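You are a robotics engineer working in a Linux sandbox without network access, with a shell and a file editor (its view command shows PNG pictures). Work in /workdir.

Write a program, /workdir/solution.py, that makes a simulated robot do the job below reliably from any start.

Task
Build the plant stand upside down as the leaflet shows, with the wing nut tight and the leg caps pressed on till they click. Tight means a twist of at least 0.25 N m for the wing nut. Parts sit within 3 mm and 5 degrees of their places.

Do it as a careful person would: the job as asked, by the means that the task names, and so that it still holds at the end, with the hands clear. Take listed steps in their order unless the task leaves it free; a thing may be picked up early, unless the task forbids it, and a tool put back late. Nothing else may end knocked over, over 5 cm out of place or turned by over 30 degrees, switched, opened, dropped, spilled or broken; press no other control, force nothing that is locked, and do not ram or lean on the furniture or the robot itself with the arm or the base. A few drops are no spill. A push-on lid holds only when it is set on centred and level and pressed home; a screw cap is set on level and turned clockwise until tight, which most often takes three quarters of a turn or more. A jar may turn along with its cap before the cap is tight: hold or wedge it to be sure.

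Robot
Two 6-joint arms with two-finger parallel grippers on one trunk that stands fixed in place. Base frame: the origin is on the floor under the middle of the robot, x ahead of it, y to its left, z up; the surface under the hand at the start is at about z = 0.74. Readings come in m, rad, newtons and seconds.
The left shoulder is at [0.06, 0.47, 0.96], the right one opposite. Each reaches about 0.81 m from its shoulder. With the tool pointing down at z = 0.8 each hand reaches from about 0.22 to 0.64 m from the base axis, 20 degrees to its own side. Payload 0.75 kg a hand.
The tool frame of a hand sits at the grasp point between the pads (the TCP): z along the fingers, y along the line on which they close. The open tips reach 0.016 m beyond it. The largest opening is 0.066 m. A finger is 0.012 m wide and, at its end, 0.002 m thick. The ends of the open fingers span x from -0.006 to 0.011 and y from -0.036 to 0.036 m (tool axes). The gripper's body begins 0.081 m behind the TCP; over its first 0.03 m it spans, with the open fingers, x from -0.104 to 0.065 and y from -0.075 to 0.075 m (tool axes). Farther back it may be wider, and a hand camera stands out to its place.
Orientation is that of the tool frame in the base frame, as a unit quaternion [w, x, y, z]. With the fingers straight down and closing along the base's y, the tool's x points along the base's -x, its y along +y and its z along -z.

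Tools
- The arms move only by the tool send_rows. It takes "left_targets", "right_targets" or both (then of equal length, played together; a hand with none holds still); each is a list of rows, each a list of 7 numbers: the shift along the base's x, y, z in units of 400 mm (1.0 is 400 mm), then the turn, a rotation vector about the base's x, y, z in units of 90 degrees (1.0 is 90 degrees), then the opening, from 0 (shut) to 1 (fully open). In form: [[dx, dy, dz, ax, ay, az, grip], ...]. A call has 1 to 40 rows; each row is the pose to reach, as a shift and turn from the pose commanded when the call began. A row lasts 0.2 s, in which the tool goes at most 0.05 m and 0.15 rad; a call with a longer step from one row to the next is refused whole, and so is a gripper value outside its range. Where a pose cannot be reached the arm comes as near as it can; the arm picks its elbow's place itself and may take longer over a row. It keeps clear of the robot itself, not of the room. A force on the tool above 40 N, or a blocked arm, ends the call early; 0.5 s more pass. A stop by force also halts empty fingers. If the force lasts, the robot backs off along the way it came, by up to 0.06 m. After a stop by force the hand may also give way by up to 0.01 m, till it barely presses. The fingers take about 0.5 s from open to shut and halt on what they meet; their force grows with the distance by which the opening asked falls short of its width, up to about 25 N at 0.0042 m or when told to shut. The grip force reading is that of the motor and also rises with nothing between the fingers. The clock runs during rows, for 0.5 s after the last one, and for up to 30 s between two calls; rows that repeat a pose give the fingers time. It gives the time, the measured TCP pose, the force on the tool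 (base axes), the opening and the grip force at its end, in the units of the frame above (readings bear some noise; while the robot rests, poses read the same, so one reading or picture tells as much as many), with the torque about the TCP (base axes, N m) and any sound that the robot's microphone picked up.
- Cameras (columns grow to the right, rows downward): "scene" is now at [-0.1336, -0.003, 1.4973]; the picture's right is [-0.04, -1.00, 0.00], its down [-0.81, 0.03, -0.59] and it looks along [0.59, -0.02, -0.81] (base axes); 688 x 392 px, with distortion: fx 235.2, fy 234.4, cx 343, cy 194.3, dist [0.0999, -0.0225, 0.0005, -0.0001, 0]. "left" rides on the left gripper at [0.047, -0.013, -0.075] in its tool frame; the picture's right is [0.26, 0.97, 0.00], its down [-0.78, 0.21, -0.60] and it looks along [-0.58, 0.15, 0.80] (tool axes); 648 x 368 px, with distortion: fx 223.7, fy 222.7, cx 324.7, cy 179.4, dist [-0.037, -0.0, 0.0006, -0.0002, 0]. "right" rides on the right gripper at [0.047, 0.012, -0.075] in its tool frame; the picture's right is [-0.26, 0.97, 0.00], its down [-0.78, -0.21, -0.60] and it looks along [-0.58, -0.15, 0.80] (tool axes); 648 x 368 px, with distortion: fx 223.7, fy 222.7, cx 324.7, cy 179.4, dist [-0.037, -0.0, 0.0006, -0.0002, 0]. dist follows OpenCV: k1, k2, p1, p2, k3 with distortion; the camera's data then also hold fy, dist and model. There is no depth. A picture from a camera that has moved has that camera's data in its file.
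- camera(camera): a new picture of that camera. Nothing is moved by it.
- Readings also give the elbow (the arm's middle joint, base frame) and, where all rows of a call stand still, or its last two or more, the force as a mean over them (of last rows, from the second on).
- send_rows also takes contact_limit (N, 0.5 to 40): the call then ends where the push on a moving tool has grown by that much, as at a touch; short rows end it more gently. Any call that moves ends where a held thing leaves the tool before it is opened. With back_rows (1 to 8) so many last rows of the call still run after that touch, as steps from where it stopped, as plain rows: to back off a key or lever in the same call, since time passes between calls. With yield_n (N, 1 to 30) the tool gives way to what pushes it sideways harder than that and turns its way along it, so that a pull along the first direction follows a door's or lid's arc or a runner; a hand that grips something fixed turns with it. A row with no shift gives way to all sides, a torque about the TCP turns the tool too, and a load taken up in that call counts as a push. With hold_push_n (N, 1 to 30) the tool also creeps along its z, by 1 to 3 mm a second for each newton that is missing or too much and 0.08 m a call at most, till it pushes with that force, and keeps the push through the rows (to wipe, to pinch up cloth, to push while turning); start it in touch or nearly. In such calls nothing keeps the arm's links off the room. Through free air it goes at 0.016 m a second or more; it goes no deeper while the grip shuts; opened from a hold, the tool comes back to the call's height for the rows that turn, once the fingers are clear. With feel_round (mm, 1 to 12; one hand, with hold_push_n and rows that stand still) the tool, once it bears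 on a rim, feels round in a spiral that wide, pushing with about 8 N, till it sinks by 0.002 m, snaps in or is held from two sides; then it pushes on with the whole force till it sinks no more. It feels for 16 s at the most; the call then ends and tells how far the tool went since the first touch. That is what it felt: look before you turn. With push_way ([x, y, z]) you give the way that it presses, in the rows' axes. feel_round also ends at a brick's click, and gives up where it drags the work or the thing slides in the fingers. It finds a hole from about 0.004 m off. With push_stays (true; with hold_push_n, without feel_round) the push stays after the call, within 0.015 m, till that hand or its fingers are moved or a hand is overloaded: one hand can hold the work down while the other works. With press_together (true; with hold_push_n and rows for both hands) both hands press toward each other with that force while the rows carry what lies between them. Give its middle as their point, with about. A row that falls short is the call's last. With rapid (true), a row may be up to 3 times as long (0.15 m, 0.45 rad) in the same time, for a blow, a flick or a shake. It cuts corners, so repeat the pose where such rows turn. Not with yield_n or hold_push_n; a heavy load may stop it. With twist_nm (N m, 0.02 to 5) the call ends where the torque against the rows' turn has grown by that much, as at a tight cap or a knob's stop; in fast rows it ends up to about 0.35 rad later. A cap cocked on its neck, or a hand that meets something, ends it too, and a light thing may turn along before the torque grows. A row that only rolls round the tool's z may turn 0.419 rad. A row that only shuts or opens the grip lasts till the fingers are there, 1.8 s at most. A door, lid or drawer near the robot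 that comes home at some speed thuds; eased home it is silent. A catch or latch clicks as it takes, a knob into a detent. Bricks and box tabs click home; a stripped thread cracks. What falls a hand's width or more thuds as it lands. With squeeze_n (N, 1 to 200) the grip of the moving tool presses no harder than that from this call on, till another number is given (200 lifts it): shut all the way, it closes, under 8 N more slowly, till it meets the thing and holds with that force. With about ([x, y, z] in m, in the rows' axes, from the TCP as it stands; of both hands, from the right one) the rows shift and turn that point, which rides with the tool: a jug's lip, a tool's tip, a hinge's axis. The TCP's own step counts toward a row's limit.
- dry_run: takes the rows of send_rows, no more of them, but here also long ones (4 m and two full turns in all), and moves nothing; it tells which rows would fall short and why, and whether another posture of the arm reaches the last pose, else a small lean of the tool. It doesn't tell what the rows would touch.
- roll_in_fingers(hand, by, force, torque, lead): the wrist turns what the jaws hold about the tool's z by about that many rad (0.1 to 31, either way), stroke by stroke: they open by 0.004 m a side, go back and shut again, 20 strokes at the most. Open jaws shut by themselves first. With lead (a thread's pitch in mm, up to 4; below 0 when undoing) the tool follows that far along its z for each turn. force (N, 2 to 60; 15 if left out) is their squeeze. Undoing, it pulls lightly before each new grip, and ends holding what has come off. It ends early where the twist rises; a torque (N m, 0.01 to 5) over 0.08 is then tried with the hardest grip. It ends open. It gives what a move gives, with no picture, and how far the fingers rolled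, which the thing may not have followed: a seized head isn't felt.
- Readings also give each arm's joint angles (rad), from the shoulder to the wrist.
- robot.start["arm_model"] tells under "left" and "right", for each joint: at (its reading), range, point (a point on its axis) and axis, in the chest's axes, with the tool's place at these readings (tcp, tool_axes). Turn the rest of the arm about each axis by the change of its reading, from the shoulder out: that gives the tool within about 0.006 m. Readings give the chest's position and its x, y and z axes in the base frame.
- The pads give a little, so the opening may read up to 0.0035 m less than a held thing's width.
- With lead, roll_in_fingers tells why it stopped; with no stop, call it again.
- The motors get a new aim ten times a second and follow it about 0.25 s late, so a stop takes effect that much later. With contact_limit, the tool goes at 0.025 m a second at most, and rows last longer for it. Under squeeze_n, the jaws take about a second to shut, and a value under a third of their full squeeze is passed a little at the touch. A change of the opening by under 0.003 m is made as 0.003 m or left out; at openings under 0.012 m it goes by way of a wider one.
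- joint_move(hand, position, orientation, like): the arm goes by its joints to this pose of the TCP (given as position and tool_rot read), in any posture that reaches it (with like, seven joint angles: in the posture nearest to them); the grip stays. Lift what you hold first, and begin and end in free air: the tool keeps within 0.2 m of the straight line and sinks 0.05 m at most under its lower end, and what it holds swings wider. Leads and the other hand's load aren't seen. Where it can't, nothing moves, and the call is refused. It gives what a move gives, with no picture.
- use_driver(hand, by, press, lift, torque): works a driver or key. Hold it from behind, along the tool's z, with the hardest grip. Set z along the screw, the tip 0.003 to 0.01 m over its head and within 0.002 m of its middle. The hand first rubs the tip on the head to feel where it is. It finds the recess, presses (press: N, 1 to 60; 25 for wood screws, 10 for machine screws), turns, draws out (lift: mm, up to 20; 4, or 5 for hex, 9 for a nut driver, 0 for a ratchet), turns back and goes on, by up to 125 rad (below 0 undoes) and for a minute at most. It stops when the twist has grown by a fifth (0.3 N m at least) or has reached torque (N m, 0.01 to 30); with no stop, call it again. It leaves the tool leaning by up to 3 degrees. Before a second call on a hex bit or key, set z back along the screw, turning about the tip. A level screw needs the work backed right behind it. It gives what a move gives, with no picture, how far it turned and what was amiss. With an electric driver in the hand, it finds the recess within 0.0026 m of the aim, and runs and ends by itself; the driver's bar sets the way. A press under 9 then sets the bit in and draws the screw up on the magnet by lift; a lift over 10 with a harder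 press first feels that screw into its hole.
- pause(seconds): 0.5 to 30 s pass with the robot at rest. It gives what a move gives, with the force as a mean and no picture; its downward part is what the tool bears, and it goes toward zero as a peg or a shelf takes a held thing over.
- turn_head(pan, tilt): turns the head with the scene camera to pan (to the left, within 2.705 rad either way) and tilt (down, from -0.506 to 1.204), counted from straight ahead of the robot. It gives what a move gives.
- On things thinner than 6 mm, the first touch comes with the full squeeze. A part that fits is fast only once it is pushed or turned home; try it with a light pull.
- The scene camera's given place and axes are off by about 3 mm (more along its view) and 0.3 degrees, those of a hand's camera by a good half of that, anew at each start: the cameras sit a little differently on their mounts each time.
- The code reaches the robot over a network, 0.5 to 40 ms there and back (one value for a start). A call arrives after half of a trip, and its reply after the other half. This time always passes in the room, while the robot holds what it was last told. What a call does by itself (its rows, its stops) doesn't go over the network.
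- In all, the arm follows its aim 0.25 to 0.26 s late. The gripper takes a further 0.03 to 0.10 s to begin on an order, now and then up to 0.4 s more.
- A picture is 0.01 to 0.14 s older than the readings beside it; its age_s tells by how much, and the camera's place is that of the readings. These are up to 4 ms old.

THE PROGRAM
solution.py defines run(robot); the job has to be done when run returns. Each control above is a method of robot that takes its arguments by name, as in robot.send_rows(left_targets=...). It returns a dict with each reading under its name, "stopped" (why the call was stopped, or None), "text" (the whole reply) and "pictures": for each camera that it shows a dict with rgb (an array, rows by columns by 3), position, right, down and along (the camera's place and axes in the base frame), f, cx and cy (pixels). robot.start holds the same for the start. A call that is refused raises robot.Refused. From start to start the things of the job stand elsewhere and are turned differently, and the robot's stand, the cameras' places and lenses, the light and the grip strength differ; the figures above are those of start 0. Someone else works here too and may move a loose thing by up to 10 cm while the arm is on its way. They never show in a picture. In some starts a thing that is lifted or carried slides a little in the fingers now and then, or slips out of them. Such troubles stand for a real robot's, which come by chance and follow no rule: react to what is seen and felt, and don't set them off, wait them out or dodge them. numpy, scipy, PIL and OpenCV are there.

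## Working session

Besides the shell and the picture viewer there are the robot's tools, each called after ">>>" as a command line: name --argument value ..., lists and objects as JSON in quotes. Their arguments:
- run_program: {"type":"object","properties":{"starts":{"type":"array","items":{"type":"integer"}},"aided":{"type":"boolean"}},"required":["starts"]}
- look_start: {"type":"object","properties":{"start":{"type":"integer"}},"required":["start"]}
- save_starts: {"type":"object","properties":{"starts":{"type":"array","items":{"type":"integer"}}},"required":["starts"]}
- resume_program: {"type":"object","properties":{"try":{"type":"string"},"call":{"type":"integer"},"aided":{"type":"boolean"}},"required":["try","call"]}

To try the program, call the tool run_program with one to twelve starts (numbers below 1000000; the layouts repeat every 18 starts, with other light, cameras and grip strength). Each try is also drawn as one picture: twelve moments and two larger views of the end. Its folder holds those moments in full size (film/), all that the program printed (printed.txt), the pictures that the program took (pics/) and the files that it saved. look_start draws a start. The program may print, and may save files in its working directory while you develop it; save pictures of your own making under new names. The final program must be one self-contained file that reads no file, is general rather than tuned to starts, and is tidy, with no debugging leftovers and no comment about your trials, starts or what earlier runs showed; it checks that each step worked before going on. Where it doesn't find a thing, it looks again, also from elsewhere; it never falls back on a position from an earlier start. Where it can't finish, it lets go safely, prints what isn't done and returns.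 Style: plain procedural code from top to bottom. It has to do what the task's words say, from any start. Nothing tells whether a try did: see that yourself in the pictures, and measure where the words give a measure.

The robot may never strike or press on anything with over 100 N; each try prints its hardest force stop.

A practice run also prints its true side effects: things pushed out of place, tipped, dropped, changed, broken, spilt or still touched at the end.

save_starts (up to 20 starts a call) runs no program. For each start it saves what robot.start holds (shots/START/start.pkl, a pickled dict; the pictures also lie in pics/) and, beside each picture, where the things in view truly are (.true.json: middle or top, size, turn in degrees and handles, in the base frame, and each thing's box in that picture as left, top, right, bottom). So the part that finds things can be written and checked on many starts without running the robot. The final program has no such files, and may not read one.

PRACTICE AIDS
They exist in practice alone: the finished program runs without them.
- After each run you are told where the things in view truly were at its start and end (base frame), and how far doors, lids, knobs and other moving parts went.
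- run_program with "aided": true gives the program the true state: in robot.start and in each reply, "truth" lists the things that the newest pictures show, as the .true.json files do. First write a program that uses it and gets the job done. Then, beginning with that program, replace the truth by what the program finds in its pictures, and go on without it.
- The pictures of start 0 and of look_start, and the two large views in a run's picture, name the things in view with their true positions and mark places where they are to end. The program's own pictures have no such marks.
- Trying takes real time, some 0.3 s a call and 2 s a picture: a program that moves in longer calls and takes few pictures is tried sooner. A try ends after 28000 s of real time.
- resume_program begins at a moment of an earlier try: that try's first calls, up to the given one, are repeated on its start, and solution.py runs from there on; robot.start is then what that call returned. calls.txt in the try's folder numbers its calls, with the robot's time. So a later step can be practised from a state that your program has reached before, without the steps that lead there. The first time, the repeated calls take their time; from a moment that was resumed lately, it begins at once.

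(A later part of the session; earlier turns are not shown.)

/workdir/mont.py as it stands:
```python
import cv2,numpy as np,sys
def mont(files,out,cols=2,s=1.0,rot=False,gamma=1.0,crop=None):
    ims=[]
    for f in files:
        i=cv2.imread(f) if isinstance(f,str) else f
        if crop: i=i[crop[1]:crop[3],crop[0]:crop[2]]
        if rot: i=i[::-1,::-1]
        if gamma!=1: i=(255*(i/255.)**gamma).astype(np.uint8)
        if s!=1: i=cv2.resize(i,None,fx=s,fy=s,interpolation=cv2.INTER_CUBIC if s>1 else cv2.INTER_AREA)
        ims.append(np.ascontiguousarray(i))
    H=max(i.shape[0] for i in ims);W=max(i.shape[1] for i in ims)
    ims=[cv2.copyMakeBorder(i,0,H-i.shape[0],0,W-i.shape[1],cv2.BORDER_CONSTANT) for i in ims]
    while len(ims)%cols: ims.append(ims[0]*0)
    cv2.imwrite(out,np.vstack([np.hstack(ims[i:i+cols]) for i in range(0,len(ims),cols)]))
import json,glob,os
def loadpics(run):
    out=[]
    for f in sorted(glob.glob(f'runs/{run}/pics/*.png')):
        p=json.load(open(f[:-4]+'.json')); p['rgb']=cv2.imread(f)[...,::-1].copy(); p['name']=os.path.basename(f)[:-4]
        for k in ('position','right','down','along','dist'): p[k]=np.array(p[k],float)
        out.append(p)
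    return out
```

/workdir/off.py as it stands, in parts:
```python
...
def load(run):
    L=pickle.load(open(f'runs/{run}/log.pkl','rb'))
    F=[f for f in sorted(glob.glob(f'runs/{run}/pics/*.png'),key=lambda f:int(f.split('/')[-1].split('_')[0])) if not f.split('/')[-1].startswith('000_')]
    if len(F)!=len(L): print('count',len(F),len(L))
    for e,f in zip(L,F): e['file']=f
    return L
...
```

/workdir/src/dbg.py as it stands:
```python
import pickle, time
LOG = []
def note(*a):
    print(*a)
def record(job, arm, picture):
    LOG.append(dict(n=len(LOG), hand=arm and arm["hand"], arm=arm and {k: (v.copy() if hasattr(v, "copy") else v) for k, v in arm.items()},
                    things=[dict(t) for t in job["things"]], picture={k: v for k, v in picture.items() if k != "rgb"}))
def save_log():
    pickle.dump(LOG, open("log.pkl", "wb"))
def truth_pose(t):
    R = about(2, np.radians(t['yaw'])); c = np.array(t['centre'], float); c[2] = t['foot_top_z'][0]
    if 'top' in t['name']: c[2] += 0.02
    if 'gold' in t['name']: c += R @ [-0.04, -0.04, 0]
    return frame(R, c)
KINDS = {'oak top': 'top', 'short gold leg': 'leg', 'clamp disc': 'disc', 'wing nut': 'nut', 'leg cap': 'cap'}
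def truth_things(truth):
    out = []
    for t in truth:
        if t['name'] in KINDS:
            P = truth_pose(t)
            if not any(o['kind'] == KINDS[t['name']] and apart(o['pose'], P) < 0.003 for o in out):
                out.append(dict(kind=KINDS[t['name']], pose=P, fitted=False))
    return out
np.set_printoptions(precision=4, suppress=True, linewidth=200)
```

>>> run_program --starts '[12]' --aided true

```text
start 12: the program ran to its end; ended at 226 s after 117 calls; force stops 0; side effects: none; picture: runs/011_start12/film.png
truly, at the start (base frame, m): oak top middle [0.537, 0.084, 0.764], turned -100.0 degrees; short gold leg middle [0.387, 0.396, 0.8], turned -109.0 degrees; short gold leg middle [0.408, -0.192, 0.8], turned 125.0 degrees; short gold leg middle [0.677, -0.224, 0.8], turned 171.0 degrees; short gold leg middle [0.618, 0.3, 0.8], turned -76.0 degrees; clamp disc middle [0.464, 0.568, 0.748], turned -85.0 degrees; leg cap middle [0.476, -0.374, 0.75], turned 114.0 degrees; leg cap middle [0.453, -0.423, 0.75], turned 95.0 degrees; leg cap middle [0.511, -0.247, 0.75], turned -79.0 degrees; leg cap middle [0.511, -0.291, 0.75], turned -74.0 degrees; wing nut middle [0.618, 0.428, 0.753], turned 71.0 degrees
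truly, at the end (base frame, m): oak top middle [0.537, 0.084, 0.764], turned -100.0 degrees; short gold leg middle [0.387, 0.396, 0.8], turned -109.0 degrees; short gold leg middle [0.408, -0.192, 0.8], turned 125.0 degrees; short gold leg middle [0.698, -0.208, 0.8], turned 161.0 degrees; short gold leg middle [0.617, 0.302, 0.8], turned -76.0 degrees; clamp disc middle [0.464, 0.568, 0.748], turned -85.0 degrees; leg cap middle [0.476, -0.374, 0.75], turned 114.0 degrees; leg cap middle [0.453, -0.423, 0.75], turned 95.0 degrees; leg cap middle [0.511, -0.247, 0.75], turned -79.0 degrees; leg cap middle [0.511, -0.291, 0.75], turned -74.0 degrees; wing nut middle [0.618, 0.428, 0.753], turned 71.0 degrees
t grasp [ -1.3   2.3  -0.1  -3.5  -6.4 -10.3]
  shut 0.0158 [ -2.9   1.2   1.   -3.2 -15.6 -12.7]
  held 59 0.72 [  1.1  -1.   -2.3  23.5 -40.2  -5.5]
0 [  3.9 -26.4   4.4  -9.8 -11.9  14.4] [ 2.2  4.8 18.4] [-1.2  0.4 -0.5] [-3.74 -4.03  0.51]
1 [  3.9 -22.4 -23.6   8.2   7.1  -6.6] [ 2.6  5.3 23.6] [-1.   0.3 -0.2] [6.74 3.6  3.07]
2 [  3.9 -28.4 -21.6  -5.8  -1.9  -3.6] [ 4.6  5.8 29.2] [-2.5  0.1 -0.1] [-6.87 -6.19 -4.38]
3 [  1.9 -34.4 -13.6 -16.8  -4.9   3.4] [ 5.4  3.6 31.7] [-2.9  2.6  2.9] [-8.29 -5.95 -5.21]
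4 [  1.9 -44.4 -13.6 -14.8   0.1   5.4] [ 5.4  3.4 38.1] [-2.4  3.2  2. ] [ 7.63  4.78 -4.07]
5 [  1.9 -52.4 -11.6 -14.8  -3.9   2.4] [ 5.9  4.1 43.2] [-2.5  2.7  2.6] [ 2.12  0.58 -6.29]
6 [  1.9 -58.4  -4.6 -19.8  -9.9   5.4] [ 6.1  4.2 45.5] [-2.3  2.8  5.8] [-0.98 -1.03 -6.68]
7 [ -0.1 -63.4 -13.6 -10.8  -1.9   0.4] [ 6.6  3.2 51.1] [-2.4  4.1  5.8] [ 8.07  5.02 -6.61]
8 [ -0.1 -71.4 -13.6 -16.8  -3.9   2.4] [ 7.5  3.3 57.6] [-3.1  4.2  5. ] [ 5.08  2.81 -6.96]
9 [ -0.1 -77.4 -11.6 -14.8   2.1  -3.6] [ 6.7  2.3 60.4] [-1.9  5.4  7.7] [ 8.52  5.56 -7.52]
10 [ -0.1 -83.4 -11.6 -21.8  -3.9   5.4] [ 7.8  2.8 65.8] [-2.9  5.   7.9] [ 3.95  2.8  -8.64]
11 [ -0.1 -89.4   7.4 -24.8 -15.9   7.4] [ 6.5  2.8 63.5] [-1.5  5.1 15.8] [ 0.75  0.29 -9.11]
12 [ -0.1 -97.4   2.4 -24.8  -8.9   2.4] [ 6.7  2.2 70.7] [-1.5  5.8 14.2] [11.51  8.15 -9.63]
13 [  -0.1 -107.4  -14.6  -16.8    2.1   -4.6] [ 7.8  2.8 83. ] [-2.3  5.3  7.7] [14.87 10.21 -9.91]
14 [  -0.1 -112.4   -0.6  -28.8   -9.9   10.4] [ 7.6  2.4 83. ] [-2.2  5.7 13.2] [  4.48   3.07 -10.98]
15 [  -0.1 -120.4   -7.6  -23.8   -4.9    0.4] [ 7.8  2.7 90.5] [-2.3  5.5 11.3] [  8.98   6.04 -11.84]
16 [  -0.1 -128.4   -6.6  -24.8   -3.9    0.4] [ 7.7  2.3 95.8] [-2.2  5.9 11.6] [ 17.4   11.93 -12.14]
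TEXT stops so far: 1
TEXT stopped in row 3 (right hand): the arm was blocked; the commanded pose is now the measured one
stopped in row 3 (right hand): the arm was blocked; the commanded pose is now the measured one
  held 48 0.69 [ -12.7   -1.9    0.5  -40.2   53.1 -100.8]
TEXT stops so far: 1
low [ 4.7  0.8 27.8]
TEXT stops so far: 1
high [-2.8 -0.3 19.5] [ 2.4  2.4 60.3]
TEXT stops so far: 1
low [ 2.7  1.  18.2]
TEXT stops so far: 1
high [ 2.1  0.2 42.8] [ 2.3 -0.8 53.2]
TEXT stops so far: 1
TEXT stops so far: 1
TEXT stops so far: 1
TEXT right hand out of reach, approached as far as the arm can: row 9 (row 9: the arm is stretched; short by 0.011 m and 0.0 rad)
TEXT stops so far: 1
TEXT stops so far: 1
```

```bash
cd /workdir && head -48 runs/011_start12/printed.txt | cut -c1-150; cat > t16.py <<'E'
from off import *
L=load('011_start12')
mont([e['file'] for e in L[-5:]]+[sorted(glob.glob('runs/011_start12/film/*'))[10]],'v/a.png',2,1.2,gamma=0.7)
E
python t16.py
```

```text
mount True
mount True
LEG left (0, np.float64(0.0)) 0.5286253127331988
  look leg 263 0.99 [-0.7 -3.5  2.3 10.7  1.  -0.5]
  look leg 248 0.94 [-0.  -1.1  1.7 17.5  1.7  3.5]
  at grasp [-0.4 -0.3  0.   0.4 -2.7 -1.3]
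  shut 0.0158 [-0.5 -0.2 -0.5 -0.5 -3.2 -4.3]
  held 157 0.89 [ 0.2  0.1 -0.2 32.2  6.3  9.1]
0 [ -3.2 -53.3   1.7  -3.1  -6.1   2.7] [ 4.8 -3.9 27.9] [-0.7 -0.2 -0.6] [ 2.92  0.08 -1.27]
1 [ -3.2 -61.3   1.7  -3.1  -4.1   2.7] [ 5.  -3.9 32.2] [-0.3 -0.3 -0.6] [ 8.46 -1.91 -1.61]
2 [ -3.2 -63.3  -6.3  -3.1   2.9   1.7] [ 5.8 -4.2 35.6] [-0.6 -0.2  0.3] [ 8.75 -1.98 -2.13]
3 [ -3.2 -71.3  -6.3  -2.1   2.9  -2.3] [ 6.4 -4.1 39.9] [-0.6 -0.4  0.3] [ 7.36 -2.1  -4.58]
4 [ -1.2 -74.3  -6.3  -3.1  -0.1  -0.3] [ 7.2 -3.5 41.5] [-1.  -1.2  2.9] [ 3.99 -1.06 -7.67]
5 [ -1.2 -72.3  -6.3  -0.1  -0.1  -0.3] [ 6.9 -2.8 40.6] [-0.2 -2.   8.2] [ 6.7  -2.   -8.53]
6 [ -1.2 -67.3 -12.3  -0.1   4.9  -0.3] [ 6.8 -2.8 39.7] [ 0.3 -2.1 13.3] [ 6.01 -1.89 -8.63]
7 [ -1.2 -72.3 -12.3  -2.1   0.9  -0.3] [ 7.6 -3.4 42.4] [-0.1 -1.6 14.9] [ 3.54 -0.89 -9.25]
8 [ -1.2 -68.3 -12.3  -2.1   2.9  -0.3] [ 6.6 -3.1 40.3] [ 1.3 -2.  21.2] [ 7.05 -2.19 -7.9 ]
9 [ -1.2 -74.3 -12.3  -2.1  -4.1  -0.3] [ 8.  -3.6 43.7] [ 0.1 -1.7 22.2] [ 1.87 -0.63 -9.85]
10 [ -1.2 -71.3 -12.3  -2.1  -4.1  -0.3] [ 7.5 -3.4 42.2] [ 0.9 -1.9 28. ] [ 4.26 -1.14 -8.55]
11 [  0.8 -73.3 -10.3  -3.1  -4.1  -0.3] [ 7.  -2.3 42.7] [ 1.6 -3.  31.8] [ 3.14 -0.97 -9.11]
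12 [  0.8 -70.3 -10.3  -3.1  -4.1  -0.3] [ 6.5 -2.2 41.1] [ 2.3 -3.2 37.6] [ 4.81 -1.54 -8.48]
13 [  0.8 -71.3 -10.3  -3.1  -0.1  -0.3] [ 5.5 -1.8 41.6] [ 3.5 -3.6 41.4] [ 7.24 -2.41 -7.56]
14 [  0.8 -67.3 -10.3  -3.1  -0.1  -0.3] [ 4.9 -1.7 39.5] [ 4.2 -3.8 47.7] [ 6.64 -2.13 -7.93]
15 [  0.8 -75.3 -10.3  -3.1  -4.1  -0.3] [ 5.8 -2.  43.9] [ 3.5 -3.6 47.7] [ 1.84 -0.74 -9.55]
16 [  0.8 -72.3 -10.3  -3.1  -4.1  -0.3] [ 5.3 -1.8 42.4] [ 4.  -3.7 53.5] [ 3.37 -1.12 -8.48]
17 [  0.8 -70.3 -10.3  -3.1  -4.1  -0.3] [ 4.9 -1.7 41.4] [ 4.5 -3.9 58.8] [ 5.58 -1.58 -8.15]
18 [  0.8 -66.3 -12.3  -3.1  -0.1  -0.3] [ 4.2 -1.4 39.8] [ 5.2 -4.1 64.7] [ 8.43 -3.07 -6.82]
19 [  0.8 -70.3 -12.3   1.9  -0.1  -0.3] [ 4.3 -0.5 42. ] [ 5.1 -5.  66.8] [ 4.56 -1.74 -8.13]
20 [  0.8 -68.3 -12.3  -0.1  -0.1  -0.3] [ 3.8 -0.7 41. ] [ 5.5 -4.8 72.1] [ 7.37 -2.01 -7.22]
21 [  0.8 -70.3 -12.3  -0.1  -6.1  -2.3] [ 4.7 -1.  42.2] [ 4.6 -4.5 75.2] [ 3.16 -1.31 -8.63]
22 [  0.8 -72.3 -12.3  -0.1  -6.1  -2.3] [ 4.4 -0.9 43.4] [ 4.7 -4.5 78.4] [ 4.4  -1.35 -8.14]
23 [ -1.2 -73.3 -10.3  -0.1  -6.1  -2.3] [ 3.3 -1.7 43.3] [ 5.7 -3.7 82.7] [ 3.14 -1.51 -8.51]
  held 148 0.8 [-1.2 -1.4 -0.1 -7.8 12.2  4.6]
low [-1.1 -1.3  4.6]
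high [ 1.4  2.1 39.8] [ 7.4 -2.1 45.2]
low [ 2.  -0.6  4.6]
high [-2.6  0.4 42. ] [ 7.6 -3.1 42.5]
LEG right (2, np.float64(0.9)) 0.7191925875292949
  look leg 50 0.94 [  11.5    4.7    1.9    6.3   -7.6 -122.6]
  look leg 51 0.96 [  2.1  -1.    2.8   3.2   0.7 -19.9]
  look leg 54 0.96 [  1.4  -0.2   2.7   2.4   1.3 -33.2]
  at grasp [ -1.3   2.3  -0.1  -3.5  -6.4 -10.3]
  shut 0.0158 [ -2.9   1.2   1.   -3.2 -15.6 -12.7]
  held 59 0.72 [  1.1  -1.   -2.3  23.5 -40.2  -5.5]
0 [  3.9 -26.4   4.4  -9.8 -11.9  14.4] [ 2.2  4.8 18.4] [-1.2  0.4 -0.5] [-3.74 -4.03  0.51]
1 [  3.9 -22.4 -23.6   8.2   7.1  -6.6] [ 2.6  5.3 23.6] [-1.   0.3 -0.2] [6.74 3.6  3.07]
2 [  3.9 -28.4 -21.6  -5.8  -1.9  -3.6] [ 4.6  5.8 29.2] [-2.5  0.1 -0.1] [-6.87 -6.19 -4.38]
3 [  1.9 -34.4 -13.6 -16.8  -4.9   3.4] [ 5.4  3.6 31.7] [-2.9  2.6  2.9] [-8.29 -5.95 -5.21]
```

View /workdir/v/a.png

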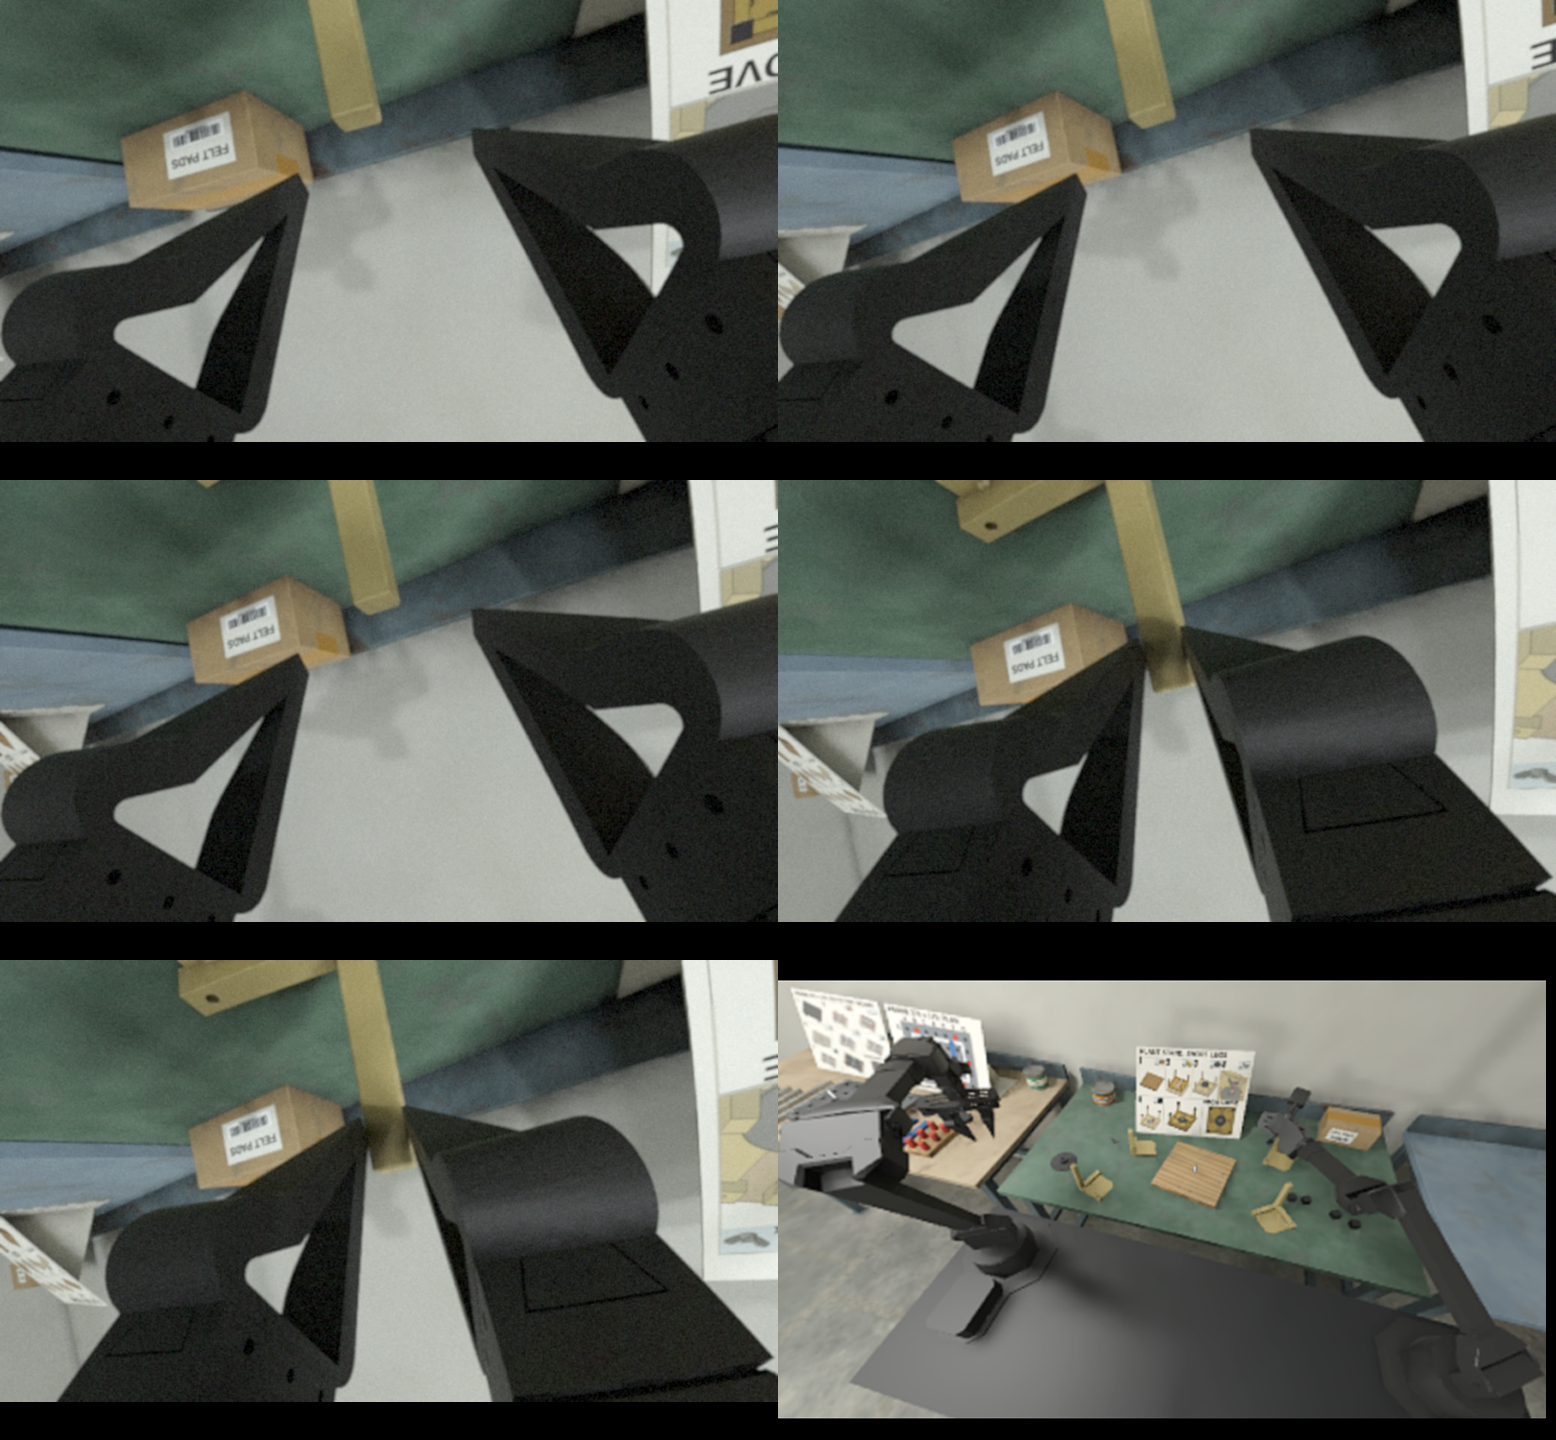

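```bash
cd /workdir && ls && wc -l src/* && cat build.py && cat src/p1_geometry.py
```

```text
X.pkl
build.py
d1.pkl
d2.pkl
e1.py
e2.py
e3.py
e4.py
e5.py
e6.py
exp_common.py
fing.pkl
kin.py
lay.py
lib.py
models.py
mont.py
off.py
pics
plot.py
runs
shots
solution.py
src
start0
t1.py
t10.py
t11.py
t12.py
t13.py
t14.py
t15.py
t16.py
t2.py
t3.py
t4.py
t5.py
t6.py
t6b.py
t7.py
t8.py
t9.py
v
vis.py
   24 src/dbg.py
  143 src/p1_geometry.py
  178 src/p2_models.py
  180 src/p3_vision.py
  231 src/p4_motion.py
  101 src/p5_look.py
  110 src/x1.py
   44 src/x2.py
   31 src/x3.py
 1042 total
import sys,glob
main=sys.argv[1] if len(sys.argv)>1 else None
parts=sorted(glob.glob('/workdir/src/p*.py'))
txt=''.join(open(p).read() for p in parts)
if main=='final':
    txt=''.join(l for l in txt.splitlines(True) if not l.rstrip().endswith('#D'))
else:
    txt+=open('/workdir/src/dbg.py').read()
    open('/workdir/lib.py','w').write(txt)
    for m in sys.argv[1:]: txt+=open(f'/workdir/src/{m}.py').read()
open('/workdir/solution.py','w').write(txt)
compile(txt,'solution.py','exec')
"""Build the plant stand upside down: four legs, clamp disc, wing nut, four leg caps.

The parts are found by fitting their edges to the pictures. The arms are soft and read
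some degrees off, so each is first calibrated on the oak top, and every part is then
steered to its place by the camera of the hand that holds it.
Poses are 4 x 4 matrices; lengths are in metres and angles in radians.
"""
import cv2
import numpy as np
from scipy.spatial.transform import Rotation

HANDS = ("left", "right")
TABLE = 0.74
UP = np.array([0.0, 0.0, 1.0])


# ---------------------------------------------------------------- poses

def rotation(vector):
    return Rotation.from_rotvec(vector).as_matrix()


def rotation_vector(matrix):
    return Rotation.from_matrix(matrix).as_rotvec()


def about(axis, angle):
    """Rotation about x, y or z (0, 1, 2); the angle may be an array."""
    angle = np.asarray(angle, float)
    i, j = (axis + 1) % 3, (axis + 2) % 3
    matrix = np.zeros(angle.shape + (3, 3))
    matrix[..., axis, axis] = 1
    matrix[..., i, i] = matrix[..., j, j] = np.cos(angle)
    matrix[..., j, i] = np.sin(angle)
    matrix[..., i, j] = -np.sin(angle)
    return matrix


def frame(matrix, position):
    matrix, position = np.asarray(matrix, float), np.asarray(position, float)
    pose = np.zeros(np.broadcast_shapes(matrix.shape[:-2], position.shape[:-1]) + (4, 4))
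    pose[..., :3, :3], pose[..., :3, 3], pose[..., 3, 3] = matrix, position, 1
    return pose


def upright(x, y, z, yaw=0.0):
    return frame(about(2, yaw), (x, y, z))


def inverse(pose):
    return np.linalg.inv(pose)


def apply(pose, points):
    return points @ np.swapaxes(pose[..., :3, :3], -1, -2) + pose[..., None, :3, 3]


def shifted(pose, shift):
    return frame(pose[..., :3, :3], pose[..., :3, 3] + shift)


def nudged(pose, step):
    """The pose after a shift and a turn (six numbers) in its own axes."""
    return pose @ frame(rotation(step[3:]), step[:3])


def difference(pose, other):
    """The shift and turn, in the pose's own axes, that lead to the other pose."""
    change = inverse(pose) @ other
    return np.r_[change[:3, 3], rotation_vector(change[:3, :3])]


def yaw_of(pose):
    return np.arctan2(pose[1, 0] - pose[0, 1], pose[0, 0] + pose[1, 1])


def tilt_of(pose):
    return np.arccos(np.clip(pose[2, 2], -1, 1))


def levelled(pose, height):
    return upright(pose[0, 3], pose[1, 3], height, yaw_of(pose))


def apart(pose, other):
    return np.linalg.norm(pose[:2, 3] - other[:2, 3])


def wrapped(angle, period=2 * np.pi):
    return (angle + period / 2) % period - period / 2


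def pointing_down(yaw, pitch=0.0):
    """Tool axes with the fingers down, then pitched so that they point toward the yaw."""
    return about(2, yaw) @ about(1, -np.asarray(pitch)) @ np.diag([-1.0, 1.0, -1.0])


# ---------------------------------------------------------------- arm kinematics

SHOULDER = {"left": np.array([0.06, 0.47, 0.96]), "right": np.array([0.06, -0.47, 0.96])}
JOINT_SIGNS = {"left": np.array([-1, 1, 1, -1, 1, -1]), "right": np.ones(6)}
UPPER_ARM, ELBOW_BEND = np.hypot(0.3, 0.05955), np.arctan2(0.05955, 0.3)
FOREARM, HAND_LENGTH = 0.3, 0.1997
WRIST_REACH = 0.597
JOINT_LOW = np.array([-2.2, -1.2, 0.3, -1.7, 0.2, -2.9])
JOINT_HIGH = np.array([2.2, 1.17, 2.7, 1.7, 2.1, 2.9])


def forward(hand, joints):
    """Tool pose for joint angles (last axis)."""
    q = np.moveaxis(joints, -1, 0)
    waist = about(2, q[0])
    fore = waist @ about(1, q[1] + q[2])
    axes = fore @ about(2, q[3]) @ about(1, q[4]) @ about(2, q[5])
    wrist = SHOULDER[hand] + UPPER_ARM * (waist @ about(1, q[1] + ELBOW_BEND))[..., 2] + FOREARM * fore[..., 2]
    return frame(axes, wrist + HAND_LENGTH * axes[..., 2])


def wrist_of(pose):
    return pose[..., :3, 3] - HAND_LENGTH * pose[..., :3, 2]


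def backward(hand, pose):
    """Joint angles for a tool pose, elbow up; a pose too far away gives the stretched arm."""
    wrist = wrist_of(pose) - SHOULDER[hand]
    span = np.clip(np.linalg.norm(wrist, axis=-1), 0.05, UPPER_ARM + FOREARM - 1e-3)
    waist = np.arctan2(wrist[..., 1], wrist[..., 0])
    slope = np.arctan2(np.hypot(wrist[..., 0], wrist[..., 1]), wrist[..., 2])
    upper = slope - np.arccos((UPPER_ARM ** 2 + span ** 2 - FOREARM ** 2) / (2 * UPPER_ARM * span))
    fore = slope + np.arccos((FOREARM ** 2 + span ** 2 - UPPER_ARM ** 2) / (2 * FOREARM * span))
    rest = np.swapaxes(about(2, waist) @ about(1, fore), -1, -2) @ pose[..., :3, :3]
    return np.stack([waist, upper - ELBOW_BEND, fore - upper + ELBOW_BEND,
                     np.arctan2(rest[..., 1, 2], rest[..., 0, 2]),
                     np.arccos(np.clip(rest[..., 2, 2], -1, 1)),
                     np.arctan2(rest[..., 2, 1], -rest[..., 2, 0])], -1)


def reachable(hand, pose, spare=0.0):
    joints = backward(hand, pose)
    near = np.linalg.norm(wrist_of(pose) - SHOULDER[hand], axis=-1) <= WRIST_REACH - spare
    return near & np.all((joints > JOINT_LOW + 5 * spare) & (joints < JOINT_HIGH - 5 * spare), axis=-1)
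```

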